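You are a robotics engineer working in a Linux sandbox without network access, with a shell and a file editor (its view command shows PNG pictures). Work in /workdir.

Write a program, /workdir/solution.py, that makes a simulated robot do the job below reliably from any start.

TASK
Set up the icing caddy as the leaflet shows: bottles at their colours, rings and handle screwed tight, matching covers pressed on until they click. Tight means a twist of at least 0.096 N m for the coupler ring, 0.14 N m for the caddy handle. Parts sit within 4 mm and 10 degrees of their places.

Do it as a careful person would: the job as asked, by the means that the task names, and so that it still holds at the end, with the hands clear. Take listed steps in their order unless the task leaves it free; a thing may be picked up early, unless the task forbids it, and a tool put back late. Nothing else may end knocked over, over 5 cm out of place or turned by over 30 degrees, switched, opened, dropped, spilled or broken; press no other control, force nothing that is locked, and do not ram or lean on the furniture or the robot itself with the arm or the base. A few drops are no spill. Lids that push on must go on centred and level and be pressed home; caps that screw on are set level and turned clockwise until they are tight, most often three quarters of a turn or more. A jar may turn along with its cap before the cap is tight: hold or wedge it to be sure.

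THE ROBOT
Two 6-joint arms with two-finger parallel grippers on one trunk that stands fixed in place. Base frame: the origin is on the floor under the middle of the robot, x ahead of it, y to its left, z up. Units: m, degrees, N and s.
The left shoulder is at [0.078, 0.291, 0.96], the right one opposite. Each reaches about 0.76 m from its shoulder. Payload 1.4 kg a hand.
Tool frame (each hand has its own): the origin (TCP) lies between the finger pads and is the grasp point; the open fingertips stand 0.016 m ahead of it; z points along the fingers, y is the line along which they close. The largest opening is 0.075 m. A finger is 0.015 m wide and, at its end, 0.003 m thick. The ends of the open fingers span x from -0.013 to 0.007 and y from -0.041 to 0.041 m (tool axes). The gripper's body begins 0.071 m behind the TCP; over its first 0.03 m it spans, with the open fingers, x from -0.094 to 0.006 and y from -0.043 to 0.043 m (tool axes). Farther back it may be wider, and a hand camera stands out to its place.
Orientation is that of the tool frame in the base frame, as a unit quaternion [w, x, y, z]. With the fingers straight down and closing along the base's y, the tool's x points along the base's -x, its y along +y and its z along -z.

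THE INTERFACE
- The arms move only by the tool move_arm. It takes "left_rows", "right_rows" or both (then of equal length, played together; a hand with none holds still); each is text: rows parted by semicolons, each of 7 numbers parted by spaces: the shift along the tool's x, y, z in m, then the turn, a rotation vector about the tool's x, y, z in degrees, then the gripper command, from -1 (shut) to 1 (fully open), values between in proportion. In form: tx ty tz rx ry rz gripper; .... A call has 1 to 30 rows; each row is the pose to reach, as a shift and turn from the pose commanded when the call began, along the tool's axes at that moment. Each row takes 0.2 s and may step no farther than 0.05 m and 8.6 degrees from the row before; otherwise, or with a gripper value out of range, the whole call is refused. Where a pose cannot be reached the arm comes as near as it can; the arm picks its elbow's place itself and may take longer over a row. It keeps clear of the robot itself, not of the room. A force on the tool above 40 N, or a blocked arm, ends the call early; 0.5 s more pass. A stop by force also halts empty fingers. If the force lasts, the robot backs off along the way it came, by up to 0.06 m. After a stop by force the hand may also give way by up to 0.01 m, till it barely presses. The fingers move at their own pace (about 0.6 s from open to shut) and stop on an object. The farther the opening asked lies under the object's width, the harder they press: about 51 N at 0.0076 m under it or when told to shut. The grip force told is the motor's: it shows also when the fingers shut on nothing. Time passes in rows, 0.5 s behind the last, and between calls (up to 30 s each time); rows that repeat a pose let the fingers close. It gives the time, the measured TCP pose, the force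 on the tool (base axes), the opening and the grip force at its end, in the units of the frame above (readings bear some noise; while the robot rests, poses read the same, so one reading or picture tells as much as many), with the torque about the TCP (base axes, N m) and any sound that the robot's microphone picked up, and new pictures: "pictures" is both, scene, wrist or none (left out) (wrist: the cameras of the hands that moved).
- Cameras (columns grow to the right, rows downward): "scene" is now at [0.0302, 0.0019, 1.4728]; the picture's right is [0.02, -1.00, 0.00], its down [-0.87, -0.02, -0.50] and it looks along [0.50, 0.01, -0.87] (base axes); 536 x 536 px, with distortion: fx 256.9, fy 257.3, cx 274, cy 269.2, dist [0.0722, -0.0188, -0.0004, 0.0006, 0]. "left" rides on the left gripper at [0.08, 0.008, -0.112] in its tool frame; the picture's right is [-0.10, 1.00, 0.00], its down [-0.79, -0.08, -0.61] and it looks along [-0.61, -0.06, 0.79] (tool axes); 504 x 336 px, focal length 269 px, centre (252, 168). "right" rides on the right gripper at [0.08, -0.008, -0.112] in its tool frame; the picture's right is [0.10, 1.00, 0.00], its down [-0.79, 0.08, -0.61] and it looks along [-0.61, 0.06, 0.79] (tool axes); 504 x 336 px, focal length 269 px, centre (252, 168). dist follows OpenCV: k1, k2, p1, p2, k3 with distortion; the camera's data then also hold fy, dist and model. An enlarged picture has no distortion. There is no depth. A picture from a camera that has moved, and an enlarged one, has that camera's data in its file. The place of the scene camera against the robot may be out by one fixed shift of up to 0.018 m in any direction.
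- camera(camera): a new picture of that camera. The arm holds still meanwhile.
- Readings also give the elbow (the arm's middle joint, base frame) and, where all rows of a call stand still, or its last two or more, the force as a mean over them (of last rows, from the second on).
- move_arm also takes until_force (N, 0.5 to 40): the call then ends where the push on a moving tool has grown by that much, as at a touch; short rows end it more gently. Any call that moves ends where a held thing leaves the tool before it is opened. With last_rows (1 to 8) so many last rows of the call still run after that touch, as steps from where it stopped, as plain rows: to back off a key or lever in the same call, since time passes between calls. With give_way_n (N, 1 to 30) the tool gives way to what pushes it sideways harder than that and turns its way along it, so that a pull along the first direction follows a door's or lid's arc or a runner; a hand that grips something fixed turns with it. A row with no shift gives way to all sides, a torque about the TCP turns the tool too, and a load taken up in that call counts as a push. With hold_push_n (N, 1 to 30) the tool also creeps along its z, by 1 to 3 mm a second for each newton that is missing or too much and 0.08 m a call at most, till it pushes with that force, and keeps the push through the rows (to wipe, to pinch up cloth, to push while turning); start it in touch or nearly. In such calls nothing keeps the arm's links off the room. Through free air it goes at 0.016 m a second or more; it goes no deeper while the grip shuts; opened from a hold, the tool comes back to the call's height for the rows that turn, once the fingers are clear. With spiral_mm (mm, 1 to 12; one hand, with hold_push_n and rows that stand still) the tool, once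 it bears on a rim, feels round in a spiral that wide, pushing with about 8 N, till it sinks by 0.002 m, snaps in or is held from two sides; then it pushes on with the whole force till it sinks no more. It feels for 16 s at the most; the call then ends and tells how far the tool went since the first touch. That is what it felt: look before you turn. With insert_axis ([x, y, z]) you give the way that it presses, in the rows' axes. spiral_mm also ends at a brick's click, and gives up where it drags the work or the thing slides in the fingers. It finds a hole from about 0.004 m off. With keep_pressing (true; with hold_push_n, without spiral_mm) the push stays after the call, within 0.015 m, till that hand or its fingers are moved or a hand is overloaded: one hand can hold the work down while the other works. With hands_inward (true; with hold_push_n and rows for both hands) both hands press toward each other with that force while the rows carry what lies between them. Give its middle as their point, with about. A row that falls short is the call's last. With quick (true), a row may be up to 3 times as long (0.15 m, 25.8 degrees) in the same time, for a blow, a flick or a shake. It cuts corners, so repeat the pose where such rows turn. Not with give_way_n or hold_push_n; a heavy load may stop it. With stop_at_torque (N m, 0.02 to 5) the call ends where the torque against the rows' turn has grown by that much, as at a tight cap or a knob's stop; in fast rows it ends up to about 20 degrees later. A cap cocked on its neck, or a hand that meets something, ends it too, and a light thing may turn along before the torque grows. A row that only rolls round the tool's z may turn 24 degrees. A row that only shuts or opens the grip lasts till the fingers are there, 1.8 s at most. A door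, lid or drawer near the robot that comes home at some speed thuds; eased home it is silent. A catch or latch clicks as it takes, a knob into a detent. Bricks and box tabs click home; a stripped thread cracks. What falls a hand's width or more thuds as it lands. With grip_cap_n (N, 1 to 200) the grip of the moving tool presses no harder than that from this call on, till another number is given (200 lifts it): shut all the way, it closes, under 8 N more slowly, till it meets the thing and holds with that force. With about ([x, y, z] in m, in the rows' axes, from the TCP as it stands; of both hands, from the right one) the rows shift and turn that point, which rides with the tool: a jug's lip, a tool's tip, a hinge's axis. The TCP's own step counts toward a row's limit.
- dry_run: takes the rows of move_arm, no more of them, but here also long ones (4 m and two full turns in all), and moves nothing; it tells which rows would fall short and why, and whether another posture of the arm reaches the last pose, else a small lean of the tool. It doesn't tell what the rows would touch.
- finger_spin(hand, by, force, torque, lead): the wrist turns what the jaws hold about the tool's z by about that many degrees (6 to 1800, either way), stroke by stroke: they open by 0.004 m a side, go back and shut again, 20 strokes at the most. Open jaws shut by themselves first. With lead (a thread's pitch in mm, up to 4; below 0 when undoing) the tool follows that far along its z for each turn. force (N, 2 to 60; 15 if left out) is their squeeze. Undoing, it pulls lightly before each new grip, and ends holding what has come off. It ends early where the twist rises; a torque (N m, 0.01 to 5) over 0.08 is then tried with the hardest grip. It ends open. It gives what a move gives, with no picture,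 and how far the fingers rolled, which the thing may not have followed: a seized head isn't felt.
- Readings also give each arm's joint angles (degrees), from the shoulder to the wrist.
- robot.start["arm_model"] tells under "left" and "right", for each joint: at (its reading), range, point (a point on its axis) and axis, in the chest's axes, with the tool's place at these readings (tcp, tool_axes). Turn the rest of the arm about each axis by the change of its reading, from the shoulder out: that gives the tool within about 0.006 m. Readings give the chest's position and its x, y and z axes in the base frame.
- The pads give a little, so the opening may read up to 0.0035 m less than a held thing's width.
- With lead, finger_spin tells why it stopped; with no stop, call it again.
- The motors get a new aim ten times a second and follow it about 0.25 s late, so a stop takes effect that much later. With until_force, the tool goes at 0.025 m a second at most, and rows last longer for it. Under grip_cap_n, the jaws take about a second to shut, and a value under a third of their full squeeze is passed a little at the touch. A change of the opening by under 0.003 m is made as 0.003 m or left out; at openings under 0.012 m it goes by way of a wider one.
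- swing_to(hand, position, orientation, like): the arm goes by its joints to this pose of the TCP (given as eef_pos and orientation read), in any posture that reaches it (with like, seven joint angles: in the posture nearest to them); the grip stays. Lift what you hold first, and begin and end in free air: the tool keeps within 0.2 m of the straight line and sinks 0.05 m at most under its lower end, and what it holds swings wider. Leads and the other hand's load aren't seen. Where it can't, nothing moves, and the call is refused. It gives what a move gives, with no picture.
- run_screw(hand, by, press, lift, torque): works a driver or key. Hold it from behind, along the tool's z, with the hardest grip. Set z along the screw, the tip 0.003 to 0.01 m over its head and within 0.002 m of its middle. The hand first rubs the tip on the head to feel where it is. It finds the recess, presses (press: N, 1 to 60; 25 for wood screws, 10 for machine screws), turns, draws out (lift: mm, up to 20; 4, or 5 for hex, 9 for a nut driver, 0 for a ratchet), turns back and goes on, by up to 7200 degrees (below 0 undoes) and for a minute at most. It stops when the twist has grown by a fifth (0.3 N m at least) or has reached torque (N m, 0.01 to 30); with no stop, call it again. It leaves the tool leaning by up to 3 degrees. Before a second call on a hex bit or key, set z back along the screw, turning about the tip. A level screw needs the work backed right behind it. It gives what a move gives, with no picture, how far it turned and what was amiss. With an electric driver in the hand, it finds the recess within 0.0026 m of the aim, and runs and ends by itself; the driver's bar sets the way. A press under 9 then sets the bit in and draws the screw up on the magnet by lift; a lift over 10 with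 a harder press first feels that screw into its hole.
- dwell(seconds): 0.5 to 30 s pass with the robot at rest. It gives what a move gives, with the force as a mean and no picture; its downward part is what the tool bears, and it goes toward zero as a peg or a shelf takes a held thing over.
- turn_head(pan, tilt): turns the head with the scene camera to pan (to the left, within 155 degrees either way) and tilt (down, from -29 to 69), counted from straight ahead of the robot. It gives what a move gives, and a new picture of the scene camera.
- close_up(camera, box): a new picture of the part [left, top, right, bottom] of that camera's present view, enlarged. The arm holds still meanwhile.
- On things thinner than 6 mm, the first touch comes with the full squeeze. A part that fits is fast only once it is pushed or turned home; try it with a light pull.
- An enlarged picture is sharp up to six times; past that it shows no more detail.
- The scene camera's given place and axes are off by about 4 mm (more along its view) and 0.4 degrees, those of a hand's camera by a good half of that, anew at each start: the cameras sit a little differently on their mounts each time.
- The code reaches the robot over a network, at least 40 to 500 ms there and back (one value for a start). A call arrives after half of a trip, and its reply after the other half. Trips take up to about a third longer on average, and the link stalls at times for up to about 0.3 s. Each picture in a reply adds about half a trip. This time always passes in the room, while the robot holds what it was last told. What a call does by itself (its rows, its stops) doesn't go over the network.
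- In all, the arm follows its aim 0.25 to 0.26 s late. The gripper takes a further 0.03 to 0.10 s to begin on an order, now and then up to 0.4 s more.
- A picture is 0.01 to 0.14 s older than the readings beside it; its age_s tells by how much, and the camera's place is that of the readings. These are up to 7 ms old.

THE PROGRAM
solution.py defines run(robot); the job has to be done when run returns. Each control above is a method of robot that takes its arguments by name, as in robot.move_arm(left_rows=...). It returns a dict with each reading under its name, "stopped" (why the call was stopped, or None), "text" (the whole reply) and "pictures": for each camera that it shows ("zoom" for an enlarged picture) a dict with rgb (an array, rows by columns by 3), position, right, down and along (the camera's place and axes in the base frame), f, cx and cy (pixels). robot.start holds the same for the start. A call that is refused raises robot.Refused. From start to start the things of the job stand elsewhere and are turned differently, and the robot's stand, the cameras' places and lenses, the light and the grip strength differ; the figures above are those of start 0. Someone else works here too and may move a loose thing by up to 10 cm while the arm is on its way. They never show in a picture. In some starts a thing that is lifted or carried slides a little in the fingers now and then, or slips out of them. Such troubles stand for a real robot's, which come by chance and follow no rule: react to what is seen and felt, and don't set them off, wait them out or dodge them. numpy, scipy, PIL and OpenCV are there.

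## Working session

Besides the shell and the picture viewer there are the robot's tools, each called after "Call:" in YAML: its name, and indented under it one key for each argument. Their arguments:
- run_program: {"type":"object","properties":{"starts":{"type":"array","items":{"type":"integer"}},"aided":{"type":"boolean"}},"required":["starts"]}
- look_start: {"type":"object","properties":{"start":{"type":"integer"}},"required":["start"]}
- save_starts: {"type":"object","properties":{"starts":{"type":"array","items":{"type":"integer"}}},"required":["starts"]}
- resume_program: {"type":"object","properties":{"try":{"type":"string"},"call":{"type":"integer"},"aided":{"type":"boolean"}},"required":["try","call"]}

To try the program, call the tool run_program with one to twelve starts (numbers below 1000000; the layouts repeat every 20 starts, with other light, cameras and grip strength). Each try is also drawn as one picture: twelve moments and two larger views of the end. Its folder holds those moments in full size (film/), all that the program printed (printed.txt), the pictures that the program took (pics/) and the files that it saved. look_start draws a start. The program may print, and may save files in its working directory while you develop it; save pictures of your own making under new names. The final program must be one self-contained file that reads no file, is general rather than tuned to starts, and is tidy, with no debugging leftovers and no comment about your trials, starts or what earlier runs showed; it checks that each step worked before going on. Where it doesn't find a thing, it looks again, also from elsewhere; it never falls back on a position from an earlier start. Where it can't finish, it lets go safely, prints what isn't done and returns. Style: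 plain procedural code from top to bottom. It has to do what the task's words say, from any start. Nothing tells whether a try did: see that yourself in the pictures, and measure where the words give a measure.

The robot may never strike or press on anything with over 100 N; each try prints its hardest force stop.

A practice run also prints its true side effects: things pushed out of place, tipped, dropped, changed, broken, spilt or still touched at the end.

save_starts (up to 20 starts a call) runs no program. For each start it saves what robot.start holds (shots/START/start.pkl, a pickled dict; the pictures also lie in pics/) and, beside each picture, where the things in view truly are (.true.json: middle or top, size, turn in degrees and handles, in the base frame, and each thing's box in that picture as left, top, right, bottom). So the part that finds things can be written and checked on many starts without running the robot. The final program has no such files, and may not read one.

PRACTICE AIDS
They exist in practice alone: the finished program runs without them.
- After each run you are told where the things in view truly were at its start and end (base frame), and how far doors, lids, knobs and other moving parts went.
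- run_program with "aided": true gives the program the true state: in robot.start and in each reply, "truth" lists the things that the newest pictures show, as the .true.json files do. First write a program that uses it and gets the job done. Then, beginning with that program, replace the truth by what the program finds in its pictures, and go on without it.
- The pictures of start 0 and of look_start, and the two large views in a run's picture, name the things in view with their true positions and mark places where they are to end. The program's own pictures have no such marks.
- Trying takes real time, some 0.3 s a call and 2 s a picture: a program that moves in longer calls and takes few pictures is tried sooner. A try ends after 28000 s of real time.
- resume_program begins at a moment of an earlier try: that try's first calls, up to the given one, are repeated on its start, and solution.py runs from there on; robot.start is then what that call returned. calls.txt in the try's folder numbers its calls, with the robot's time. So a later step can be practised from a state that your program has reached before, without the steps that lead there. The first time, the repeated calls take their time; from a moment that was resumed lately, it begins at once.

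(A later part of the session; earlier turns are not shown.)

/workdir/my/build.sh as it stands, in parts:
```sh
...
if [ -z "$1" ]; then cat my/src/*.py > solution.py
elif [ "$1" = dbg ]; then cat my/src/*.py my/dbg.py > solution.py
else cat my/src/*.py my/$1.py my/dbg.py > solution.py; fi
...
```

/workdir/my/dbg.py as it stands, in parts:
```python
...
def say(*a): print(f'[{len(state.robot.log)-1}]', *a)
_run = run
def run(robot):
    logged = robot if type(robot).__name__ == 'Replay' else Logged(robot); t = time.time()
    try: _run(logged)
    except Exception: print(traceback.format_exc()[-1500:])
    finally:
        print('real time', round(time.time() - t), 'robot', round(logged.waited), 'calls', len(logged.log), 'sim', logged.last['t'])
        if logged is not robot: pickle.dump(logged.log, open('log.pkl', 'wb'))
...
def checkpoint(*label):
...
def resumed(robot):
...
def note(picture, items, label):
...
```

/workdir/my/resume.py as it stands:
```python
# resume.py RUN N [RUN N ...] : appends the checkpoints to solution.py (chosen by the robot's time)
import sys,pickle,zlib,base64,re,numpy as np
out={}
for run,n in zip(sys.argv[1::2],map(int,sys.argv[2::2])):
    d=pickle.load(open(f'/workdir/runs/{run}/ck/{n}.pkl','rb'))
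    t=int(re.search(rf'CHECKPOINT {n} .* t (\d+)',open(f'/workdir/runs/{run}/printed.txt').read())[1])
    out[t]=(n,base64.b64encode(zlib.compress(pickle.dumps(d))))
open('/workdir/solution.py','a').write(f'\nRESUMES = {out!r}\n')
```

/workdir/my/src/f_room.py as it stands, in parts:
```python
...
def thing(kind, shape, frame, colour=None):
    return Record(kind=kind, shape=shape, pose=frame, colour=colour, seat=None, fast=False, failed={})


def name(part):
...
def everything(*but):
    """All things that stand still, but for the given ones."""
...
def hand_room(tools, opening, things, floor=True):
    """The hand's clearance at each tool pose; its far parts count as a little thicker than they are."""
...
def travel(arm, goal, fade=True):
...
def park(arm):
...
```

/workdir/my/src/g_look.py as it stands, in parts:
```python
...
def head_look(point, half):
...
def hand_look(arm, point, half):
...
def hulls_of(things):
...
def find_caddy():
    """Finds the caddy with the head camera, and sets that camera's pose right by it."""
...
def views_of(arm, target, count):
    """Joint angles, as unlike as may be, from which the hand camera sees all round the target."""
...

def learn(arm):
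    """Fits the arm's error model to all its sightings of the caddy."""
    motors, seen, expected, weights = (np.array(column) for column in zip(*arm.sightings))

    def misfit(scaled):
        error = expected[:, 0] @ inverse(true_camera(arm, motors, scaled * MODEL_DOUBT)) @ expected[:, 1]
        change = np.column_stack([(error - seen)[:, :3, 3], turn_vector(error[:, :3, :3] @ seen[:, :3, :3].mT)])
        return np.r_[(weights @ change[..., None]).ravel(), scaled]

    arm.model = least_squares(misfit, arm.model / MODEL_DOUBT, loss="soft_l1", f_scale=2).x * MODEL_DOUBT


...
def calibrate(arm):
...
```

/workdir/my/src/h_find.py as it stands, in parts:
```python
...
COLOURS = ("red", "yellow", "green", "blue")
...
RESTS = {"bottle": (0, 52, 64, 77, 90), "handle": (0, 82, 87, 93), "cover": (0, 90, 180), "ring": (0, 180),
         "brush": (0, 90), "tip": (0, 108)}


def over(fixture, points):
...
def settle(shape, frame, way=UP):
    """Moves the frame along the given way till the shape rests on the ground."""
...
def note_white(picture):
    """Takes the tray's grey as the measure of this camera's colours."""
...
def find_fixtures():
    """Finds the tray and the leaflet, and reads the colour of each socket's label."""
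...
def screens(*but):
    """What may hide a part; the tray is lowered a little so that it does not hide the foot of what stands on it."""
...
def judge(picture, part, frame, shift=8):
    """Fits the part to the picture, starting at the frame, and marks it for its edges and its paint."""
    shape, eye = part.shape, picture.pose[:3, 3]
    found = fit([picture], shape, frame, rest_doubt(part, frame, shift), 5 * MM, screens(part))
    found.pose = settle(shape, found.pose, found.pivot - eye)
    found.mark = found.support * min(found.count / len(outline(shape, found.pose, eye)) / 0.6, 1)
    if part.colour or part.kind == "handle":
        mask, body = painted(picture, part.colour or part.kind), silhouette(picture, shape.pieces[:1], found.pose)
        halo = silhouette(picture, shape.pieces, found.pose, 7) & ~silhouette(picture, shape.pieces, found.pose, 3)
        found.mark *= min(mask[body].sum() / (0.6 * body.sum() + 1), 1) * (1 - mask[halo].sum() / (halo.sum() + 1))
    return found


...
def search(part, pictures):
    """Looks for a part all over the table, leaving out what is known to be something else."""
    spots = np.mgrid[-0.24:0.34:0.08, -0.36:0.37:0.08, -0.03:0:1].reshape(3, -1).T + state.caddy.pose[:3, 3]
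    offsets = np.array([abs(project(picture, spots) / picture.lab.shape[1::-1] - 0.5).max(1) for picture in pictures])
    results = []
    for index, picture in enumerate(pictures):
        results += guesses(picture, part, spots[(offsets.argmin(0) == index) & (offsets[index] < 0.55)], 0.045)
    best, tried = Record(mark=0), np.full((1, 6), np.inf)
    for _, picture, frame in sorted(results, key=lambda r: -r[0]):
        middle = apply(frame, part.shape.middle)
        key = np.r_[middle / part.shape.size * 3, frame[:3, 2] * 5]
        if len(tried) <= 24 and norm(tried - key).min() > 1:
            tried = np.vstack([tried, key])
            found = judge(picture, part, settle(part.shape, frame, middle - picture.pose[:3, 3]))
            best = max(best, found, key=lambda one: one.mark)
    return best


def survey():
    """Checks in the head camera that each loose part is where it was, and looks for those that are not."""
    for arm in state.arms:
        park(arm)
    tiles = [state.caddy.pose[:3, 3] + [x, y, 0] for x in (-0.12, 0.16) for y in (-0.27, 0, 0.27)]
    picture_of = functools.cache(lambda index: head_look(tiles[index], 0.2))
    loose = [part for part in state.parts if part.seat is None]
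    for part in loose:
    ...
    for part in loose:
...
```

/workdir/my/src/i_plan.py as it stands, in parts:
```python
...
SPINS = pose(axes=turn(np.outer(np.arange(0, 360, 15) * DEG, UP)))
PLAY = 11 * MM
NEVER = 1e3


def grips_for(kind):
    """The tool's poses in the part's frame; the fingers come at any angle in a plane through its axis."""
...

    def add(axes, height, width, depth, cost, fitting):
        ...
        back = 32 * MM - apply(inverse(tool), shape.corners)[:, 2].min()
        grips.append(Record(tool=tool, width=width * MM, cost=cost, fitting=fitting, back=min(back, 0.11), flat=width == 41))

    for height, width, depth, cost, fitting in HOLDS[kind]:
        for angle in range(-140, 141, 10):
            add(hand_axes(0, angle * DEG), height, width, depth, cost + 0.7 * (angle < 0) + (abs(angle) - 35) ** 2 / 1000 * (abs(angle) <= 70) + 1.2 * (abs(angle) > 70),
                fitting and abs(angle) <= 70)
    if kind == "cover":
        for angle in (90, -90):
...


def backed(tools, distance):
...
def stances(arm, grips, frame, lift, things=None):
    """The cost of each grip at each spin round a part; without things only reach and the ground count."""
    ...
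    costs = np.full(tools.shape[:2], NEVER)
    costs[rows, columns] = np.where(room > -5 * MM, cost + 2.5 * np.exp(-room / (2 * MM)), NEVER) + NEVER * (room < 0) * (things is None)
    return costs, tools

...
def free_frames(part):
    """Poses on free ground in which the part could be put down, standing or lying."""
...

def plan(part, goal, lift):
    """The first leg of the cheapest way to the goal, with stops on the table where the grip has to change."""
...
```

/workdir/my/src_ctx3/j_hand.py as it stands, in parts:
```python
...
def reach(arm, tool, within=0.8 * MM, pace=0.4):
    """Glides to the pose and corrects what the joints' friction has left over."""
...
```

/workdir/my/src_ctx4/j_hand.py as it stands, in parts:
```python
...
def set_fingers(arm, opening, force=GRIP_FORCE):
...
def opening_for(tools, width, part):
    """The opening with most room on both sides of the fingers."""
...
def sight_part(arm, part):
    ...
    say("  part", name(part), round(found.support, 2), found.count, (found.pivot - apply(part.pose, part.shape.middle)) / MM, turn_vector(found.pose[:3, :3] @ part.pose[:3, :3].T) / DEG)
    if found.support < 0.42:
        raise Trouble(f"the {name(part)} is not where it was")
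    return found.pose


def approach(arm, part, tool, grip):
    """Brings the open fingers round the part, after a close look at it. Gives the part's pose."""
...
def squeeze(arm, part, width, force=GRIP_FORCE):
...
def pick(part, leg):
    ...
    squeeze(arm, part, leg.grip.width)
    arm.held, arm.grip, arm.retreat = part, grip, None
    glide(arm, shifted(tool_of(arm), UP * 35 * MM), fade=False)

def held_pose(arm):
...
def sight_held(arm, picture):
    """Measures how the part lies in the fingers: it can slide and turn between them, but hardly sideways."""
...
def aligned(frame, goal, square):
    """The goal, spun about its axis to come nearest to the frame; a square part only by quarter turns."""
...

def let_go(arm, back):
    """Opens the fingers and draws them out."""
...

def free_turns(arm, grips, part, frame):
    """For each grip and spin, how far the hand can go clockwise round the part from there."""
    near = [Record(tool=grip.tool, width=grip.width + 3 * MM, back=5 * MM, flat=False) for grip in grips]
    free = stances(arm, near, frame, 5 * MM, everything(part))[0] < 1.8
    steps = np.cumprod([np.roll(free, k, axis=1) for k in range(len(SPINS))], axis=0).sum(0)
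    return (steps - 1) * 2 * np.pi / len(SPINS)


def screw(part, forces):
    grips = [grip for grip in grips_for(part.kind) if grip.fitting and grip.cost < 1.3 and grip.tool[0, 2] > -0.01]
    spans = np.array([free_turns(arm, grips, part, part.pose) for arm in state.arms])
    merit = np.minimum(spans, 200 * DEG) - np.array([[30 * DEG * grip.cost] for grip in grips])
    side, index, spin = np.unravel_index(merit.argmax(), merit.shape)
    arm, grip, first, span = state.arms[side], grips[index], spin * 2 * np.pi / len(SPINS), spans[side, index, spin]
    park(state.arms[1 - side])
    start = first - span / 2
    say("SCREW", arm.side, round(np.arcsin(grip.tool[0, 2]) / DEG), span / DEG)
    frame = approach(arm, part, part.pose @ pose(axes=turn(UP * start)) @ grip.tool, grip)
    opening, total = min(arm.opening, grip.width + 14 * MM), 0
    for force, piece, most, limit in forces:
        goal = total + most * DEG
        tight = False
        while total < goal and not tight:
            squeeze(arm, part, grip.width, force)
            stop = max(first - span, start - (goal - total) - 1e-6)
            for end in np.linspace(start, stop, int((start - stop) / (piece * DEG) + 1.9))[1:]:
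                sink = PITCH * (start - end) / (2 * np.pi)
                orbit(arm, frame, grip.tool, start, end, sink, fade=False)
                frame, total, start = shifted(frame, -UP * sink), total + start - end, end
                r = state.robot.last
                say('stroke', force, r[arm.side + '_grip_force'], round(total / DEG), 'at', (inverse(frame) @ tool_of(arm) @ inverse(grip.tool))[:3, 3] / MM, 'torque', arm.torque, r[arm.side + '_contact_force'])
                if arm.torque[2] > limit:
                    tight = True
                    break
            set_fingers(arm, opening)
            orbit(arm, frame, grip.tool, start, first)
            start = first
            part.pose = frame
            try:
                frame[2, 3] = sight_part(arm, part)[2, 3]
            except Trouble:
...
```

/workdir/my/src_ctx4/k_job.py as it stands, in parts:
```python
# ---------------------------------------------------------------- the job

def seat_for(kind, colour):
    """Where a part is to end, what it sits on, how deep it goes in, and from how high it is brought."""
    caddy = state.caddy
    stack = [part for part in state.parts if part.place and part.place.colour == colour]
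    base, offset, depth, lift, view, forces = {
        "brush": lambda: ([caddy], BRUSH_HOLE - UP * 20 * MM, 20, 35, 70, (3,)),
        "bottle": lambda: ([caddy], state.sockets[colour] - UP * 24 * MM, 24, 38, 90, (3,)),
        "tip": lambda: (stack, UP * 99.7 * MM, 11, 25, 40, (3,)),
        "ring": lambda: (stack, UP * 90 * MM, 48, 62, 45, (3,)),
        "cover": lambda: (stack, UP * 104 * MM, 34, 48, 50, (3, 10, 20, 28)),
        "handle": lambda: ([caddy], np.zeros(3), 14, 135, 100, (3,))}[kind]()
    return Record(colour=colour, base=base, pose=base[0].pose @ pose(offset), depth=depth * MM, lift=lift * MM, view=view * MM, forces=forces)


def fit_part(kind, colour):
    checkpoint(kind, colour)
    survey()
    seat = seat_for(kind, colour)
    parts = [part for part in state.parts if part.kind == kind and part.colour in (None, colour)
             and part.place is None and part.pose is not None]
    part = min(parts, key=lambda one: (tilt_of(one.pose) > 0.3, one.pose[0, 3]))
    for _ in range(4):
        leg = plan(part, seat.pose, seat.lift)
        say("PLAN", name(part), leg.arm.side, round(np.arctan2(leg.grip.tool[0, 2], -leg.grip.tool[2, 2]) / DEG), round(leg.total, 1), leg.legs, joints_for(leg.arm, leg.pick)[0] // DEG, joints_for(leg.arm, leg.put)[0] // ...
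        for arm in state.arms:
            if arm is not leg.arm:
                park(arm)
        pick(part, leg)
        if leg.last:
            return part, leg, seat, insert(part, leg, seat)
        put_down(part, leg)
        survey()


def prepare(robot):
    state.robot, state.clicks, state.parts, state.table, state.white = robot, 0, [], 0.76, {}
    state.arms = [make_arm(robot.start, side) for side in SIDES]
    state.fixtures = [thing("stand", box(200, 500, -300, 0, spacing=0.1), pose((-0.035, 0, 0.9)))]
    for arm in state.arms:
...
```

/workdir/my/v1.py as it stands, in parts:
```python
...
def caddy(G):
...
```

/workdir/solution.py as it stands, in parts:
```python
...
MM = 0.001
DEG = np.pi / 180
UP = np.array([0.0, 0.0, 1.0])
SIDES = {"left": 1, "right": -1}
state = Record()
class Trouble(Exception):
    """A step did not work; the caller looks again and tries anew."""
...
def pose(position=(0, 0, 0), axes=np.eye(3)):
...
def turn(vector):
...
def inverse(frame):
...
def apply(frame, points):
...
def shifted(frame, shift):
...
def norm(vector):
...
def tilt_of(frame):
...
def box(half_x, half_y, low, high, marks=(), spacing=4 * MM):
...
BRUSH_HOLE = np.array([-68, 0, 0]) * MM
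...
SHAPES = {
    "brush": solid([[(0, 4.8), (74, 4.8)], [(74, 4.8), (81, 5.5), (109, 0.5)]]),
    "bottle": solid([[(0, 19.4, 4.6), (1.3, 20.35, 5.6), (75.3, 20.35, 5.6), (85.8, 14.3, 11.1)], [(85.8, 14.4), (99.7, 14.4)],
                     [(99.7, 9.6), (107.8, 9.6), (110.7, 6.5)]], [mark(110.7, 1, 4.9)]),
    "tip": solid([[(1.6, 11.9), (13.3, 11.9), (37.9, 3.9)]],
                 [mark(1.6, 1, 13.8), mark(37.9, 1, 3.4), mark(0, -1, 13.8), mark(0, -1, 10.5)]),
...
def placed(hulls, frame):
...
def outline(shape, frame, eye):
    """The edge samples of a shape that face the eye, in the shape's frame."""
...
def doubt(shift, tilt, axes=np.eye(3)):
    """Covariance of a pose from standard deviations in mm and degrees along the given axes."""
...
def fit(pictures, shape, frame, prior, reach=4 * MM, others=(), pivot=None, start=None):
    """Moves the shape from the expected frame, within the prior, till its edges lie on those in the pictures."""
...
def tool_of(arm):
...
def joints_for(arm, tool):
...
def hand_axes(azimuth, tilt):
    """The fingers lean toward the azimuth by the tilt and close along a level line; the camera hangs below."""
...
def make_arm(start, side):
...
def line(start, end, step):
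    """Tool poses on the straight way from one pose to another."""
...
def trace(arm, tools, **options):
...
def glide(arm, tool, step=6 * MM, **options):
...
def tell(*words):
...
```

```bash
cd /workdir && python3 - <<'EOF'
def sub(path, old, new, count=1):
    s=open(path).read(); assert old in s, (path, old); open(path,'w').write(s.replace(old,new,count))
def cut(path, start, new):
    s=open(path).read(); i=s.index(start); open(path,'w').write(s[:i]+new)
sub('my/src/f_room.py',"seat=None, fast=False, failed={})","seat=None, fast=False, perched=False, failed=[])")
sub('my/src/g_look.py',"        learn(arm)\n","        learn(arm)\n        note_white(picture)\n")
h='my/src/h_find.py'
sub(h,'''    found.mark = found.support * min(found.count / len(outline(shape, found.pose, eye)) / 0.6, 1)
''','''    found.seen = found.count / len(outline(shape, found.pose, eye))
    misses = sum(kind == part.kind and norm(point - found.pivot) < 12 * MM for kind, point in state.misses)
    found.mark = found.support * min(found.seen / 0.6, 1) * 0.8 ** misses
''')
sub(h,'''        if len(tried) <= 24 and norm(tried - key).min() > 1:''','''        on_table = (abs(apply(inverse(state.tray.pose), middle)[:2]) < [0.27, 0.38]).all()
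        if on_table and len(tried) <= 24 and norm(tried - key).min() > 1:''')
cut(h,'def survey():','''def tiles():
    return [state.caddy.pose[:3, 3] + [x, y, 0] for x in (-0.12, 0.16) for y in (-0.27, 0, 0.27)]


def survey():
    """Checks in the head camera that each loose part is where it was, and looks for those that are not."""
    for arm in state.arms:
        park(arm)
    picture_of = functools.cache(lambda index: head_look(tiles()[index], 0.2))
    missing = []
    for part in state.parts:
        if part.seat or part.perched:
            continue
        if part.pose is None:
            missing.append((part, None))
            continue
        found = judge(picture_of(norm(tiles() - apply(part.pose, part.shape.middle)).argmin()), part, part.pose)
        if found.mark > FOUND:
            part.pose = found.pose
        else:
            say("check", name(part), round(found.mark, 2), round(found.seen, 2))
            missing.append((part, part.pose if found.mark > 0.2 or found.seen < 0.4 else None))
    for part, _ in missing:
        part.pose = None
    for part, faint in missing:
        found = search(part, [picture_of(index) for index in range(len(tiles()))])
        part.pose = found.pose if found.mark > FOUND + 0.1 * (faint is not None) else faint
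        say("search", name(part), round(found.mark, 2), part.pose is not None and (part.pose[:3, 3], tilt_of(part.pose) // DEG))


def look_around(part):
    """Looks for a part with the hand cameras, from several places over the table."""
    best = Record(mark=0)
    for spot in tiles():
        arm, other = state.arms if spot[1] > 0 else state.arms[::-1]
        for joints in views_of(arm, spot - UP * 30 * MM, 2):
            park(other)
            travel(arm, joints)
            best = max(best, search(part, [hand_look(arm, spot - UP * 30 * MM, 0.17)]), key=lambda one: one.mark)
            say("around", name(part), round(best.mark, 2))
            if best.mark > 0.6:
                return best.pose
    if best.mark < FOUND:
        raise Trouble(f"the {name(part)} was not found")
    return best.pose


''')
sub(h,'''         "brush": (0, 90), "tip": (0, 108)}
''','''         "brush": (0, 90), "tip": (0, 108)}
FOUND = 0.38
''')
i='my/src/i_plan.py'
sub(i,'''NEVER = 1e3
''','''LIFT = 35 * MM
NEVER = 1e3
''')
sub(i,'''            add(hand_axes(0, angle * DEG), height, width, depth, cost + 0.7 * (angle < 0) + (abs(angle) - 35) ** 2 / 1000 * (abs(angle) <= 70) + 1.2 * (abs(angle) > 70),
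                fitting and abs(angle) <= 70)
''','''            awkward = min((abs(angle) - 35) ** 2 / 1000, 1.2) + 0.7 * (angle < 0)
            add(hand_axes(0, angle * DEG), height, width, depth, cost + awkward, fitting and abs(angle) <= 70)
''')
sub(i,'''        grips.append(Record(tool=tool, width=width * MM, cost=cost, fitting=fitting, back=min(back, 0.11), flat=width == 41))
''','''        grips.append(Record(tool=tool, width=width * MM, cost=cost, fitting=fitting, back=min(back, 0.11),
                            flat=kind == "bottle" and width > 40))
''')
sub(i,'''    costs[rows, columns] = np.where(room > -5 * MM, cost + 2.5 * np.exp(-room / (2 * MM)), NEVER) + NEVER * (room < 0) * (things is None)
''','''    least = 0 if things is None else -5 * MM
    costs[rows, columns] = np.where(room > least, cost + 2.5 * np.exp(-room / (2 * MM)), NEVER)
''')
cut(i,'def plan(part, goal, lift):','''def free_turns(arm, grips, part, frame):
    """For each grip and spin, how far the hand can go clockwise round the part from there."""
    near = [Record(tool=grip.tool, width=grip.width + 3 * MM, back=5 * MM, flat=False) for grip in grips]
    free = stances(arm, near, frame, 5 * MM, everything(part))[0] < 1.8
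    steps = np.cumprod([np.roll(free, k, axis=1) for k in range(len(SPINS))], axis=0).sum(0)
    return (steps - 1) * 2 * np.pi / len(SPINS)


def fitting_costs(arm, grips, part, seat):
    """As stances, at the seat. What has a thread needs room for a first stroke."""
    costs, tools = stances(arm, grips, seat.pose, seat.lift, everything(part))
    costs[[not grip.fitting for grip in grips]] = NEVER
    if seat.thread:
        spans = free_turns(arm, grips, part, seat.pose)
        costs += np.where(spans < 40 * DEG, 8, 2 * np.exp(-spans / (60 * DEG)))
    return costs, tools


def plan(part, seat):
    """The first leg of the cheapest way to the seat, with stops on the table where the grip has to change."""
    grips, things = grips_for(part.kind), everything(part)
    frames, exact = [part.pose, seat.pose], [True, True]

    def rate(index):
        results = [fitting_costs(arm, grips, part, seat) if index == 1 else
                   stances(arm, grips, frames[index], LIFT, things if exact[index] else None) for arm in state.arms]
        return np.array([costs for costs, _ in results]), results[0][1]

    def failures(arm, grip):
        return sum(side == arm.side and tool[:3, 2] @ grip.tool[:3, 2] > 0.95 for side, tool in part.failed)

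    rated = [rate(0), rate(1)]
    penalty = np.array([3 + grip.cost + 1.5 * failures(arm, grip) for arm in state.arms for grip in grips])
    while True:
        best = np.array([costs.min(2).ravel() for costs, _ in rated], np.float32)
        legs = np.array([(row + penalty + best).min(1) for row in best])
        total, before = dijkstra(legs, indices=1, return_predecessors=True)
        path = [0]
        while path[-1] != 1:
            path.append(before[path[-1]])
        rough = [index for index in path if not exact[index]]
        if len(frames) == 2 and total[0] > 8 and (more := free_frames(part)):
            frames, exact = frames + more, exact + [False] * len(more)
            rated += [rate(index) for index in range(2, len(frames))]
        elif total[0] >= NEVER:
            raise Trouble(f"no grip reaches the {name(part)}")
        elif rough:
            exact[rough[0]] = True
            rated[rough[0]] = rate(rough[0])
        else:
            break
    side, index = divmod((best[0] + penalty + best[path[1]]).argmin(), len(grips))
    pick, put = (rated[k][1][index, rated[k][0][side, index].argmin()] for k in path[:2])
    say("PLAN", name(part), state.arms[side].side, round(np.arctan2(grips[index].tool[0, 2], -grips[index].tool[2, 2]) / DEG), round(total[0], 1), len(path) - 1, joints_for(state.arms[side], pick)[0] // DEG, joints_for(state.arms[side], put)[0] // DEG)
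    return Record(arm=state.arms[side], grip=grips[index], pick=pick, put=put, frame=frames[path[1]], last=path[1] == 1)


def present_grip(arm):
    return Record(tool=inverse(arm.grip), width=arm.hold.width, back=arm.hold.back, flat=arm.hold.flat)


def spare_place(arm):
    """The tool's pose and the part's, for putting the held part down as it lies in the fingers."""
    grips = [present_grip(arm)]
    frames = sorted(free_frames(arm.held), key=lambda frame: stances(arm, grips, frame, LIFT)[0].min())
    options = [(*stances(arm, grips, frame, LIFT, everything()), frame) for frame in frames[:20]]
    costs, tools, frame = min(options, key=lambda option: option[0].min())
    if costs.min() >= NEVER:
        raise Trouble(f"no place to put the {name(arm.held)} down")
    return tools[0, costs.argmin()], frame


''')
j='my/src/j_hand.py'
sub(j,'''    if found.support < 0.42:
        raise Trouble''','''    if found.support < 0.42:
        state.misses.append((part.kind, apply(part.pose, shape.middle)))
        part.pose, part.perched = part.pose if part.seat else None, False
        raise Trouble''')
sub(j,'''    arm.held, arm.grip, arm.retreat = part, grip, None
    glide(arm, shifted(tool_of(arm), UP * 35 * MM), fade=False)''','''    arm.held, arm.hold, arm.grip, arm.retreat, part.perched = part, leg.grip, grip, None, False
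    glide(arm, shifted(tool_of(arm), UP * LIFT), fade=False)''')
cut(j,'def let_go(arm, back):','''def let_go(arm):
    """Opens the fingers and draws them out."""
    part, tool = arm.held, tool_of(arm)
    part.pose = held_pose(arm)
    way = line(tool, backed(tool, arm.hold.back), 20 * MM)
    arm.held, arm.retreat = None, way[-1]
    set_fingers(arm, opening_for(way, arm.width + 1 * MM, part))
    withdraw(arm)


def withdraw(arm):
    tool, arm.retreat, arm.push = arm.retreat, None, np.zeros(3)
    glide(arm, tool)


def put_down(arm, tool, frame):
    """Puts the held part on the ground, to be taken anew with another grip."""
    part = arm.held
    travel(arm, joints_for(arm, shifted(tool, UP * LIFT))[0])
    picture = hand_look(arm, apply(held_pose(arm), part.shape.middle), part.shape.size + 15 * MM)
    sight_held(arm, picture)
    note(picture, [(part.shape, held_pose(arm))], "held")
    tool = settle(part.shape, aligned(held_pose(arm), frame, arm.hold.flat)) @ inverse(arm.grip)
    reach(arm, shifted(tool, UP * 6 * MM), 2 * MM)
    glide(arm, tool, 2 * MM, push=-UP * 0.8)
    say("  put", (tool_of(arm) - tool)[:3, 3] / MM)
    let_go(arm)
    part.pose = settle(part.shape, part.pose)


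# ---------------------------------------------------------------- fitting a part

def joined(things):
    """Several things as one shape, in the world frame."""
    edges = [np.column_stack([apply(one.pose, one.shape.edges[:, :3]),
                              (one.shape.edges[:, 3:12].reshape(-1, 3) @ one.pose[:3, :3].T).reshape(-1, 9),
                              one.shape.edges[:, 12]]) for one in things]
    return Record(edges=np.vstack(edges), hulls=hulls_of(things))


def find_seat(picture, seat, part, frame):
    """The seat's pose in a picture, by what it is made of; the part at the frame hides some of that."""
    mouth = apply(seat.pose, UP * seat.depth)
    others = screens(part, *seat.base) + placed(part.shape.hulls, frame)
    found = fit([picture], joined(seat.base), np.eye(4), doubt(2, 0.4), 3.5 * MM, others, mouth)
    note(picture, [(part.shape, frame), (joined(seat.base), found.pose)], "seat")
    say("  seat", round(found.support, 2), found.count, (found.pivot - mouth) / MM)
    return shifted(seat.pose, found.pivot - mouth if found.support > 0.3 else np.zeros(3))


def sight_seat(arm, seat):
    """Sees the held part and its seat in one picture. Gives the pose that the part is to reach."""
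    part, mouth = arm.held, apply(seat.pose, UP * seat.depth)
    between_both = (held_pose(arm)[:3, 3] + mouth) / 2 + UP * min(part.shape.height, 0.06) / 4
    picture = hand_look(arm, between_both, seat.view)
    sight_held(arm, picture)
    if part.kind == "handle":
        picture, tool = head_look(mouth + UP * 40 * MM, 0.08), tool_of(arm)
        found = fit([picture], part.shape, held_pose(arm), doubt([1.5, 1.5, 0.3], 1), 4 * MM, screens(), tool[:3, 3])
        say("  head", round(found.support, 2), found.count, (found.pose - held_pose(arm))[:3, 3] / MM)
        if found.support > 0.4:
            arm.grip = inverse(tool) @ found.pose
    return aligned(held_pose(arm), find_seat(picture, seat, part, held_pose(arm)), arm.hold.flat)


def lower(arm, goal, height, force=0):
    """Takes the held part straight to a height over its goal. Gives the height that it has reached."""
    glide(arm, shifted(goal, UP * height) @ inverse(arm.grip), 2 * MM, push=-UP * force)
    say("  lower", round(height / MM, 1), force, (held_pose(arm) - goal)[:3, 3] / MM)
    return held_pose(arm)[2, 3] - goal[2, 3]


def insert(arm, tool, seat):
    """Sets the held part on its seat, by sight first and then by feel. Gives its pose there."""
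    travel(arm, joints_for(arm, shifted(tool, UP * seat.lift))[0])
    hover = seat.depth + 5 * MM
    for nudge in np.array([[0, 0, 0], [0, 0, 0], [1.5, 0, 0], [-0.8, 1.3, 0], [-0.8, -1.3, 0]]) * MM:
        for _ in range(2):
            goal = shifted(sight_seat(arm, seat), nudge)
            if hand_room((goal @ inverse(arm.grip))[None], arm.width + 4 * MM, everything())[0] < -2 * MM:
                raise Trouble(f"the {name(arm.held)} lies badly in the fingers")
            arm.retreat = shifted(goal, UP * seat.lift) @ inverse(arm.grip)
            reach(arm, shifted(goal, UP * hover) @ inverse(arm.grip))
        lower(arm, goal, max(seat.depth - 7 * MM, 0))
        if any(abs(lower(arm, goal, 0, force)) < 3 * MM for force in (1.5, 4)):
            return goal
        lower(arm, goal, hover)
    raise Trouble(f"the {name(arm.held)} does not go on its seat")


def press(arm, goal):
    """Presses the held cover harder and harder, till it clicks."""
    state.clicks = 0
    for force in range(8, 33, 4):
        lower(arm, goal, 0, force)
        if state.clicks:
            break
    lower(arm, goal, 0, 1)
    return state.clicks > 0


def sits(picture, part, seat):
    """Whether the picture shows the part upright on its seat. Gives also the part's pose, if it is seen."""
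    height = (part.pose - seat.pose)[2, 3] if seat.thread else 0
    expected = aligned(part.pose, shifted(find_seat(picture, seat, part, part.pose), UP * height), False)
    fits = [fit([picture], part.shape, expected, doubt(2, 3), 4 * MM, screens(part), start=start)
            for start in (expected, part.pose)]
    found = max(fits, key=lambda one: one.support)
    offset = found.pivot - apply(expected, part.shape.middle)
    note(picture, [(part.shape, found.pose)], "sits")
    say("  sits", picture.camera, round(found.support, 2), found.count, offset / MM, round(tilt_of(found.pose) / DEG, 1))
    good = found.support > 0.35 and norm(offset) < 3.5 * MM and tilt_of(found.pose) < 8 * DEG
    return good, found.pose if found.support > 0.45 else None


def check_seated(arm, part, seat):
    """Books the part as seated if either camera shows it so; else it counts as loose again."""
    middle, half = apply(part.pose, part.shape.middle), part.shape.size + 25 * MM
    good, frame = sits(hand_look(arm, middle, half), part, seat)
    if not good:
        park(arm)
        good = sits(head_look(middle, half), part, seat)[0]
    if not good:
        part.pose, part.perched = frame, frame is not None
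        raise Trouble(f"the {name(part)} does not sit in its place")
    part.seat = seat
    part.pose = shifted(seat.pose, UP * (part.pose - seat.pose)[2, 3] * bool(seat.thread))


# ---------------------------------------------------------------- screwing

def spun(frame, spin):
    return frame @ pose(axes=turn(UP * spin))


def orbit(arm, frame, tool, start, end, sink=0, **options):
    """Carries the tool, given in the frame, round that frame's axis from one spin to another."""
    share = np.linspace(0, 1, int(abs(end - start) / (7 * DEG)) + 2)[1:, None]
    trace(arm, frame @ pose(-UP * sink * share, turn(UP * (start + share * (end - start)))) @ tool, **options)


def start_thread(arm, goal, thread):
    """Gives the held part its first stroke, under a light push, so that the thread takes."""
    span = min(free_turns(arm, [present_grip(arm)], arm.held, goal)[0, 0], 120 * DEG)
    if span > 0:
        orbit(arm, goal, inverse(arm.grip), 0, -span, thread.pitch * span / (2 * np.pi), push=-UP * 2)
    say("  first stroke", round(span / DEG), (held_pose(arm) - goal)[:3, 3] / MM, arm.torque)


def best_stroke(part):
    """The arm and the grip with the longest stroke round the part, and the spins at which it begins and ends."""
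    grips = [grip for grip in grips_for(part.kind) if grip.fitting and grip.cost < 1.3 and grip.tool[0, 2] > -0.01]
    spans = np.array([free_turns(arm, grips, part, part.pose) for arm in state.arms])
    costs = np.array([[[grip.cost + 2 * part.failed.count((arm.side, "screw"))] for grip in grips] for arm in state.arms])
    side, index, spin = np.unravel_index((np.minimum(spans, 200 * DEG) - 30 * DEG * costs).argmax(), spans.shape)
    first = spin * 2 * np.pi / len(SPINS)
    return state.arms[side], grips[index], first, first - spans[side, index, spin]


def stroke(arm, frame, tool, start, end, thread):
    """Turns clockwise piece by piece, till the twist rises. Gives the spin reached and whether it rose."""
    spins = np.linspace(start, end, int((start - end) / (40 * DEG)) + 2)
    for before, after in zip(spins, spins[1:]):
        lead = thread.pitch / (2 * np.pi)
        orbit(arm, shifted(frame, UP * lead * (before - start)), tool, before, after, lead * (before - after), fade=False)
        say("   twist", round(after / DEG), arm.torque[2])
        if arm.torque[2] > thread.twist:
            return after, True
    return end, False


def sight_height(arm, part, frame):
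    """Where the screwed part is, as this hand finds it, and how high it still is over its tight place."""
    picture = hand_look(arm, apply(frame, UP * max(part.shape.height - 30 * MM, 0)), 45 * MM)
    home = shifted(part.seat.pose, -UP * part.seat.thread.length)
    if part.kind == "ring":
        home = shifted(find_seat(picture, part.seat, part, frame), -UP * part.seat.thread.length)
    found = fit([picture], part.shape, frame, doubt([1, 1, 3], 0.3), 4 * MM, screens(part))
    note(picture, [(part.shape, found.pose)], "height")
    say("  height", round(found.support, 2), found.count, (found.pose - frame)[:3, 3] / MM, round((found.pose - home)[2, 3] / MM, 1))
    if found.support > 0.4:
        frame = shifted(frame, (found.pose - frame)[:3, 3] * [0.5, 0.5, 1])
    return frame, (frame - home)[2, 3]


def screw(part):
    """Turns the part on its thread till two strokes running meet the twist of a tight part at the thread's end."""
    thread = part.seat.thread
    arm, grip, first, last = best_stroke(part)
    say("SCREW", name(part), arm.side, round(np.arcsin(grip.tool[0, 2]) / DEG), round((first - last) / DEG))
    park(state.arms[arm is state.arms[0]])
    spin, rises = (first + last) / 2, 0
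    frame = approach(arm, part, spun(part.pose, spin) @ grip.tool, grip)
    opening = min(arm.opening, grip.width + 14 * MM)
    for _ in range(int(2 * (thread.length / thread.pitch + 1) * 2 * np.pi / max(first - last, 45 * DEG))):
        squeeze(arm, part, grip.width, thread.squeeze)
        arm.retreat = None
        reached, rose = stroke(arm, frame, grip.tool, spin, last, thread)
        frame = shifted(frame, UP * thread.pitch * (reached - spin) / (2 * np.pi) * (not rose))
        set_fingers(arm, opening)
        rises = rises + 1 if rose else 0
        spin = (first + last) / 2 if rises else first
        orbit(arm, frame, grip.tool, reached, spin)
        arm.retreat = backed(tool_of(arm), grip.back)
        frame, height = sight_height(arm, part, frame)
        part.pose = shifted(part.seat.pose, UP * np.clip(height - thread.length, -thread.length, 0))
        tell(part)
        if rises >= 2:
            break
    withdraw(arm)
    if rises < 2 or height > 3.5 * MM:
        part.failed.append((arm.side, "screw"))
        raise Trouble(f"the {name(part)} is not tight")
    part.pose, part.fast = shifted(part.seat.pose, -UP * thread.length), True


''')
open('my/src/k_job.py','w').write('''# ---------------------------------------------------------------- the job

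# In mm: how high a part's foot is over the caddy's top when it is set on, how deep it goes in or over,
# from how high it is brought, and half of what a picture of it takes in.
SEATS = {"brush": (-24.5, 24.5, 38, 70), "bottle": (-24.5, 24.5, 38, 90), "tip": (75.8, 10.4, 25, 40),
         "ring": (73.7, 40, 54, 45), "cover": (82, 31.7, 46, 50), "handle": (10, 4, 125, 100)}
# The squeeze lets the fingers slip well before a thread would strip; the twist is the reading of a tight part.
THREADS = {"ring": Record(length=10 * MM, pitch=3.3 * MM, squeeze=16, twist=0.2),
           "handle": Record(length=10 * MM, pitch=3.3 * MM, squeeze=20, twist=0.22)}


def seat_for(kind, colour):
    height, depth, lift, view = np.array(SEATS[kind]) * MM
    spot = state.sockets[colour] if colour else BRUSH_HOLE * (kind == "brush")
    stack = [part for part in state.parts if colour and part.seat and part.seat.colour == colour]
    return Record(colour=colour, base=stack or [state.caddy], pose=state.caddy.pose @ pose(spot + UP * height),
                  depth=depth, lift=lift, view=view, thread=THREADS.get(kind))


def seated(kind, colour):
    return next((part for part in state.parts if part.kind == kind and part.seat and part.seat.colour == colour), None)


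def choose(kind, colour):
    """The loose part of this kind that is easiest to take."""
    parts = [part for part in state.parts if part.kind == kind and part.colour in (None, colour) and not part.seat]
    if all(part.pose is None for part in parts):
        parts[0].pose = look_around(parts[0])
    return min((part for part in parts if part.pose is not None),
               key=lambda part: (not part.perched, len(part.failed), tilt_of(part.pose) > 0.3, part.pose[0, 3]))


def bring(kind, colour):
    """Takes a part and fits it, or else puts it down so that it can be taken with a better grip."""
    survey()
    seat, part = seat_for(kind, colour), choose(kind, colour)
    leg = plan(part, seat)
    arm = leg.arm
    park(state.arms[arm is state.arms[0]])
    part.failed.append((arm.side, leg.grip.tool))
    pick(part, leg)
    if leg.last:
        goal = insert(arm, leg.put, seat)
        if seat.thread:
            start_thread(arm, goal, seat.thread)
        clicked = kind == "cover" and press(arm, goal)
        let_go(arm)
        check_seated(arm, part, seat)
        part.fast = clicked or kind in ("brush", "bottle", "tip")
        tell(part)
    else:
        put_down(arm, leg.put, leg.frame)
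    part.failed.pop()


def recover():
    """Leaves both hands empty and clear of the work."""
    for arm in state.arms:
        arm.push = np.zeros(3)
        if not arm.held and arm.opening < arm.width:
            set_fingers(arm, min(arm.width + 14 * MM, 75 * MM))
        if arm.retreat is not None:
            withdraw(arm)
        if arm.held:
            put_down(arm, *spare_place(arm))


def do_step(kind, colour):
    """Works at one place till its part is there and fast. Tells whether it is."""
    for _ in range(12):
        part = seated(kind, colour)
        if part and part.fast:
            return True
        checkpoint(kind, colour)
        try:
            recover()
            if not part:
                bring(kind, colour)
            elif part.seat.thread:
                screw(part)
            else:
                return True
        except (Trouble, state.robot.Refused) as trouble:
            print(f"Trying again: {trouble}.")
    return False


def prepare(robot):
    state.robot, state.clicks, state.parts, state.misses, state.table, state.white = robot, 0, [], [], 0.76, {}
    state.arms = [make_arm(robot.start, side) for side in SIDES]
    state.fixtures = [thing("stand", box(215, 500, -300, 0, spacing=0.1), pose((-0.035, 0, 0.91)))]
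    for arm in state.arms:
        park(arm)
    find_caddy()
    find_fixtures()
    state.parts = [thing(kind, SHAPES[kind], None, colour) for kind in ("bottle", "cover") for colour in COLOURS]
    state.parts += [thing(kind, SHAPES[kind], None) for kind in ["handle", "brush"] + ["tip"] * 4 + ["ring"] * 4]
    survey()
    for arm in state.arms:
        calibrate(arm)


def steps():
    """The leaflet's steps. Far sockets come first, and of those the one across from where such parts lie."""
    out = [("brush", None)]
    for kind in ("bottle", "tip", "ring", "cover"):
        side = np.sign(sum((part.pose - state.caddy.pose)[1, 3] for part in state.parts
                           if part.kind == kind and part.pose is not None))
        out += [(kind, colour) for colour in sorted(COLOURS, key=lambda one: state.sockets[one] @ [-2, side, 0])]
    return out + [("handle", None)]


def work():
    todo = steps()
    while todo and do_step(*todo[0]):
        todo.pop(0)
    recover()
    for arm in state.arms:
        park(arm)
    print("Not done:", todo) if todo else print("Done.")


def run(robot):
    prepare(robot)
    work()
''')
d='my/dbg.py'
sub(d,'''    try: _run(logged)''','''    try:
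        if 'experiment' in globals(): experiment(logged)
        elif resumed(logged): work()
        else: _run(logged)''')
open(d,'a').write('''def tell(part):
    mid = apply(part.pose, part.shape.middle)
    say('   TRUTH', [(t['centre'], t['yaw'], t['tilt']) for t in state.robot.truth or [] if t['name'].endswith(part.kind) and norm(np.array(t['centre']) - mid) < 0.04], 'believed', (mid / MM).round())
''')
EOF
cat > my/x5.py <<'EOF'

def adopt():
    state.misses = []
    for p in state.parts + state.fixtures:
        p.seat = None; p.fast = False; p.perched = False; p.failed = []
    for arm in state.arms: arm.hold = None
    state.fixtures[0] = thing("stand", box(215, 500, -300, 0, spacing=0.1), pose((-0.035, 0, 0.91)))
    for kind in SEATS:
        for p in state.parts:
            if p.kind == kind and p.place:
                p.seat = seat_for(kind, p.place.colour); p.fast = True
                p.pose = shifted(p.seat.pose, -UP * 10 * MM * (kind == 'ring'))

def strip(part):
    for force in (16, 25, 35, 50, 16):
        part.seat.thread.squeeze = force; part.seat.thread.twist = 0.1
        screw(part)

def experiment(robot):
    resumed(robot); adopt()
    SEATS['handle'] = (0, 14, 135, 100)
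    global insert
    def insert(arm, tool, seat):
        travel(arm, joints_for(arm, shifted(tool, UP * seat.lift))[0])
        for _ in range(3):
            goal = sight_seat(arm, seat)
            reach(arm, shifted(goal, UP * 19 * MM) @ inverse(arm.grip))
        lower(arm, goal, 10 * MM); sight_seat(arm, seat); tell(arm.held)
        h = lower(arm, goal, 5 * MM, 1.5); sight_seat(arm, seat); tell(arm.held)
        seat.pose = shifted(seat.pose, UP * h); seat.thread.length = max(h, 0.005)
        return shifted(goal, UP * h)
    for _ in range(3):
        bring('handle', None)
        part = seated('handle', None)
        if part: break
    checkpoint('screw')
    screw(part)
    checkpoint('strip')
    strip(part)
    strip(seated('ring', 'red'))
EOF
sed -i 's/^def tell(part):\n    mid/XX/' my/dbg.py; python3 - <<'EOF'
s=open('/workdir/my/dbg.py').read()
s=s.replace("    mid = apply(part.pose, part.shape.middle)\n","    held = [a for a in state.arms if a.held is part]; mid = apply(held_pose(held[0]) if held else part.pose, part.shape.middle)\n")
open('/workdir/my/dbg.py','w').write(s)
EOF
my/build.sh x5 && python3 my/resume.py 020_start7 454; python3 -m pyflakes solution.py
```

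```text
1727 solution.py
python3.13: No module named pyflakes
```

```bash
cd /workdir && cat > my/lint.py <<'EOF'
import symtable,builtins,sys,re
src=open('/workdir/solution.py').read()
top=symtable.symtable(src,'s','exec'); defined={s.get_name() for s in top.get_symbols() if s.is_assigned() or s.is_imported() or s.is_namespace()}
used=set()
def walk(t):
    for s in t.get_symbols():
        if s.is_referenced() and (s.is_global() or t is top):
            used.add(s.get_name())
            if s.get_name() not in defined and not hasattr(builtins,s.get_name()): print('undefined',s.get_name(),'in',t.get_name())
        if t is not top and s.is_local() and not s.is_referenced() and not s.get_name().startswith('_') and not any(s.get_name() in [x.get_name() for x in c.get_symbols() if x.is_free()] for c in t.get_children()) and '-v' in sys.argv: print('unused local',s.get_name(),'in',t.get_name())
    for c in t.get_children(): walk(c)
walk(top)
if '-v' in sys.argv: print('unused',defined-used)
EOF
cat > my/build.sh <<'EOF'
#!/bin/bash
# build.sh            -> final program; build.sh dbg -> with logging; build.sh x1 -> experiment my/x1.py with logging
cd /workdir
if [ -z "$1" ]; then cat my/src/*.py | grep -vE '^\s*(say|note|tell|checkpoint)\(' | sed -e :a -e '/^\n*$/{$d;N;ba' -e '}' > solution.py
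elif [ "$1" = dbg ]; then cat my/src/*.py my/dbg.py > solution.py
else cat my/src/*.py my/$1.py my/dbg.py > solution.py; fi
python3 my/lint.py; wc -l solution.py
EOF
my/build.sh x5 && python3 my/resume.py 020_start7 454; python3 my/lint.py -v
```

```text
1727 solution.py
unused local .0 in genexpr
unused local stretch in solid
unused local spacing in solid
unused local .0 in genexpr
unused local frame in placed
unused local .0 in genexpr
unused local .0 in genexpr
unused local others in fit
unused local .0 in genexpr
unused local .0 in genexpr
unused local .0 in genexpr
unused local .0 in genexpr
unused local .0 in genexpr
unused local .0 in genexpr
unused local .0 in genexpr
unused local .0 in genexpr
unused local .0 in genexpr
unused local .0 in genexpr
unused local but in everything
unused local held in everything
unused local .0 in genexpr
unused local opening in finger_frames
unused local things in hand_room
unused local floor in hand_room
unused local skin in hand_room
unused local random in route
unused local .0 in genexpr
unused local .0 in genexpr
unused local .0 in genexpr
unused local .0 in genexpr
unused local eye in sight_caddy
unused local look in sight_caddy
unused local others in sight_caddy
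unused local count in rest_axes
unused local .0 in genexpr
unused local field in guesses
unused local square in stances
unused local .0 in genexpr
unused local .0 in genexpr
unused local free in free_turns
unused local failures in plan
unused local index in rate
unused local .0 in genexpr
unused local .0 in genexpr
unused local tools in opening_for
unused local things in opening_for
unused local .0 in genexpr
unused local .0 in genexpr
unused local .0 in genexpr
unused local kind in choose
unused local colour in choose
unused local .0 in genexpr
unused local .0 in genexpr
unused local .0 in genexpr
unused local strip in Logged
unused local s in strip
unused local .0 in genexpr
unused local s in note
unused set()
```

Call:
resume_program:
  try: "020_start7"
  call: 454
  aided: true

```text
start 7: the program ran to its end; ended at 1143 s after 55 calls; force stops 0; side effects: none; picture: runs/021_start7/film.png
truly, at the start (base frame, m): red icing bottle middle [0.353, 0.148, 0.809], turned -90.0 degrees; icing tip middle [0.437, -0.131, 0.785], turned -6.0 degrees; yellow icing bottle middle [0.53, 0.26, 0.821], turned -90.0 degrees; icing tip middle [0.322, -0.203, 0.773], turned -29.0 degrees; green icing bottle middle [0.53, 0.18, 0.821], turned -90.0 degrees; icing tip middle [0.685, -0.211, 0.764], turned -67.0 degrees; blue icing bottle middle [0.345, 0.218, 0.809], turned -175.0 degrees; icing tip middle [0.415, -0.28, 0.785], turned -90.0 degrees; tip brush middle [0.53, 0.33, 0.82], turned -90.0 degrees; coupler ring middle [0.485, -0.1, 0.774], turned -90.0 degrees; red tip cover middle [0.555, -0.22, 0.786], turned -90.0 degrees; coupler ring middle [0.485, -0.16, 0.774], turned -90.0 degrees; yellow tip cover middle [0.607, -0.125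, 0.781], turned 0.0 degrees; coupler ring middle [0.44, -0.219, 0.774], turned 159.0 degrees; green tip cover middle [0.555, -0.28, 0.786], turned -90.0 degrees; coupler ring middle [0.485, -0.28, 0.774], turned -90.0 degrees
truly, at the end (base frame, m): red icing bottle middle [0.518, 0.072, 0.829], turned -92.0 degrees; icing tip middle [0.437, -0.131, 0.785], turned -6.0 degrees; yellow icing bottle middle [0.517, -0.013, 0.829], turned -90.0 degrees; green icing bottle middle [0.432, 0.073, 0.829], turned 180.0 degrees; icing tip middle [0.685, -0.211, 0.764], turned -67.0 degrees; blue icing bottle middle [0.432, -0.013, 0.829], turned 180.0 degrees; icing tip middle [0.415, -0.28, 0.785], turned -90.0 degrees; tip brush middle [0.407, 0.03, 0.828], turned -121.0 degrees; coupler ring middle [0.485, -0.1, 0.774], turned -90.0 degrees; red tip cover middle [0.518, 0.072, 0.899], turned -44.0 degrees; coupler ring middle [0.485, -0.16, 0.774], turned -90.0 degrees; yellow tip cover middle [0.607, -0.124, 0.781], turned 0.0 degrees; coupler ring middle [0.499, -0.224, 0.774], turned 158.0 degrees; green tip cover middle [0.555, -0.28, 0.786], turned -90.0 degrees; coupler ring middle [0.518, 0.072, 0.87], turned 0.0 degrees; blue tip cover middle [0.555, -0.16, 0.786], turned -90.0 degrees
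ndle left -90 10.2 2 [  7.  22. 127.  28.  89. -10.] [  7.  51.  75.  55.  92. -53.]
[9]   part handle 0.59 189 [-2.13  1.13 -2.21] [ 0.09  0.3  -0.16]
[10]   reach 0 [0.13 0.27 0.3 ] 0.12
[11]   width 14.5 15.0
[14]   held 0.73 163 1 [ 0.89 -0.28 -1.59] [0.05 0.81 0.14]
[15]   reach 0 [ 0.11 -0.31 -0.51] 0.17
[16]   put [-0.06 -0.7  -1.  ]
[24] PLAN handle left 50 4.4 1 [-25.  41. 110.  25.  54.  96.] [ 41.  21.  96.  20. 120.  29.]
[28]   part handle 0.6 130 [-2.89  2.01 -3.73] [-0.32 -0.1  -0.98]
[30]   reach 1 [ 0.6  -0.07 -0.54] 0.23
[31]   width 30.4 30.6
[35]   held 0.76 115 1 [ 1.86 -0.02 -0.42] [ 0.28 -0.   -0.33]
[36]   head 0.0 0 [0. 0. 0.]
[36]   seat 0.78 277 [ 0.07  0.01 -0.19]
[40]   reach 2 [ 0.61 -1.37  0.42] 0.43
[41]   held 0.74 115 1 [-0.07 -0.1  -0.11] [-0.05  0.32  0.08]
[42]   head 0.0 0 [0. 0. 0.]
[42]   seat 0.77 228 [ 0.07  0.   -0.16]
[43]   reach 0 [-0.55  0.06 -0.68] 0.42
[44]   held 0.74 113 1 [-0.37 -0.11  0.45] [-0.02  0.35  0.06]
[45]   head 0.0 0 [0. 0. 0.]
[45]   seat 0.78 227 [ 0.09  0.   -0.19]
[47]   reach 1 [ 0.33 -0.56  0.4 ] 0.25
[48]   lower 10.0 0 [ 2.96 -0.99 14.59]
[49]   held 0.75 109 1 [ 0.4   0.11 -0.5 ] [ 0.05  0.41 -0.06]
[50]   head 0.0 0 [0. 0. 0.]
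[50]   seat 0.77 221 [-0.03  0.   -0.06]
[50]    TRUTH [([0.479, 0.029, 0.894], 179.0, 0)] believed [486.  18. 899.]
[51]   lower 5.0 1.5 [ 7.74 -1.43 13.68]
[52]   held 0.75 111 1 [-0.02  0.01 -0.24] [-0.07  1.25  0.1 ]
[53]   head 0.0 0 [0. 0. 0.]
[53]   seat 0.77 222 [ 0.07  0.   -0.08]
[53]    TRUTH [([0.481, 0.029, 0.893], 179.0, 1)] believed [488.  18. 898.]
[54]   first stroke 105 [-7.73  8.9  -9.91] [-0.01  0.06  0.02]
Traceback (most recent call last):
  File "solution.py", line 1697, in run
    if 'experiment' in globals(): experiment(logged)
                                  ~~~~~~~~~~^^^^^^^^
  File "solution.py", line 1658, in experiment
    bring('handle', None)
    ~~~~~^^^^^^^^^^^^^^^^
  File "solution.py", line 1547, in bring
    let_go(arm)
    ~~~~~~^^^^^
  File "solution.py", line 1292, in let_go
    withdraw(arm)
    ~~~~~~~~^^^^^
  File "solution.py", line 1297, in withdraw
    glide(arm, tool)
    ~~~~~^^^^^^^^^^^
  File "solution.py", line 556, in glide
    trace(arm, line(tool_of(arm), tool, step), **options)
    ~~~~~^^^^^^^^^^^^^^^^^^^^^^^^^^^^^^^^^^^^^^^^^^^^^^^^
  File "solution.py", line 550, in trace
    raise Trouble("a move is out of reach")
<run_path>.Trouble: a move is out of reach

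real time 210 robot 196 calls 56 sim 1142.8
```

```bash
cd /workdir && ls runs/021_start7/dbg runs/021_start7/pics | head -60; python3 my/mont.py tmp/a.png 3 0.7 runs/021_start7/dbg/004[25]_seat.jpg runs/021_start7/dbg/005[03]_seat.jpg runs/021_start7/film/11*.png runs/021_start7/film/09*.png
```

```text
runs/021_start7/dbg:
0009_part.jpg
0009_part.pkl
0014_held.jpg
0014_held.pkl
0028_part.jpg
0028_part.pkl
0036_seat.jpg
0036_seat.pkl
0042_seat.jpg
0042_seat.pkl
0045_seat.jpg
0045_seat.pkl
0050_seat.jpg
0050_seat.pkl
0053_seat.jpg
0053_seat.pkl

runs/021_start7/pics:
509_zoom.json
509_zoom.png
510_zoom.json
510_zoom.png
511_zoom.json
511_zoom.png
512_zoom.json
512_zoom.png
515_zoom.json
515_zoom.png
520_zoom.json
520_zoom.png
528_zoom.json
528_zoom.png
529_zoom.json
529_zoom.png
530_zoom.json
530_zoom.png
531_zoom.json
531_zoom.png
535_zoom.json
535_zoom.png
542_zoom.json
542_zoom.png
543_zoom.json
543_zoom.png
549_zoom.json
549_zoom.png
550_zoom.json
550_zoom.png
552_zoom.json
552_zoom.png
553_zoom.json
553_zoom.png
557_zoom.json
557_zoom.png
558_zoom.json
558_zoom.png
560_zoom.json
560_zoom.png
561_zoom.json
```

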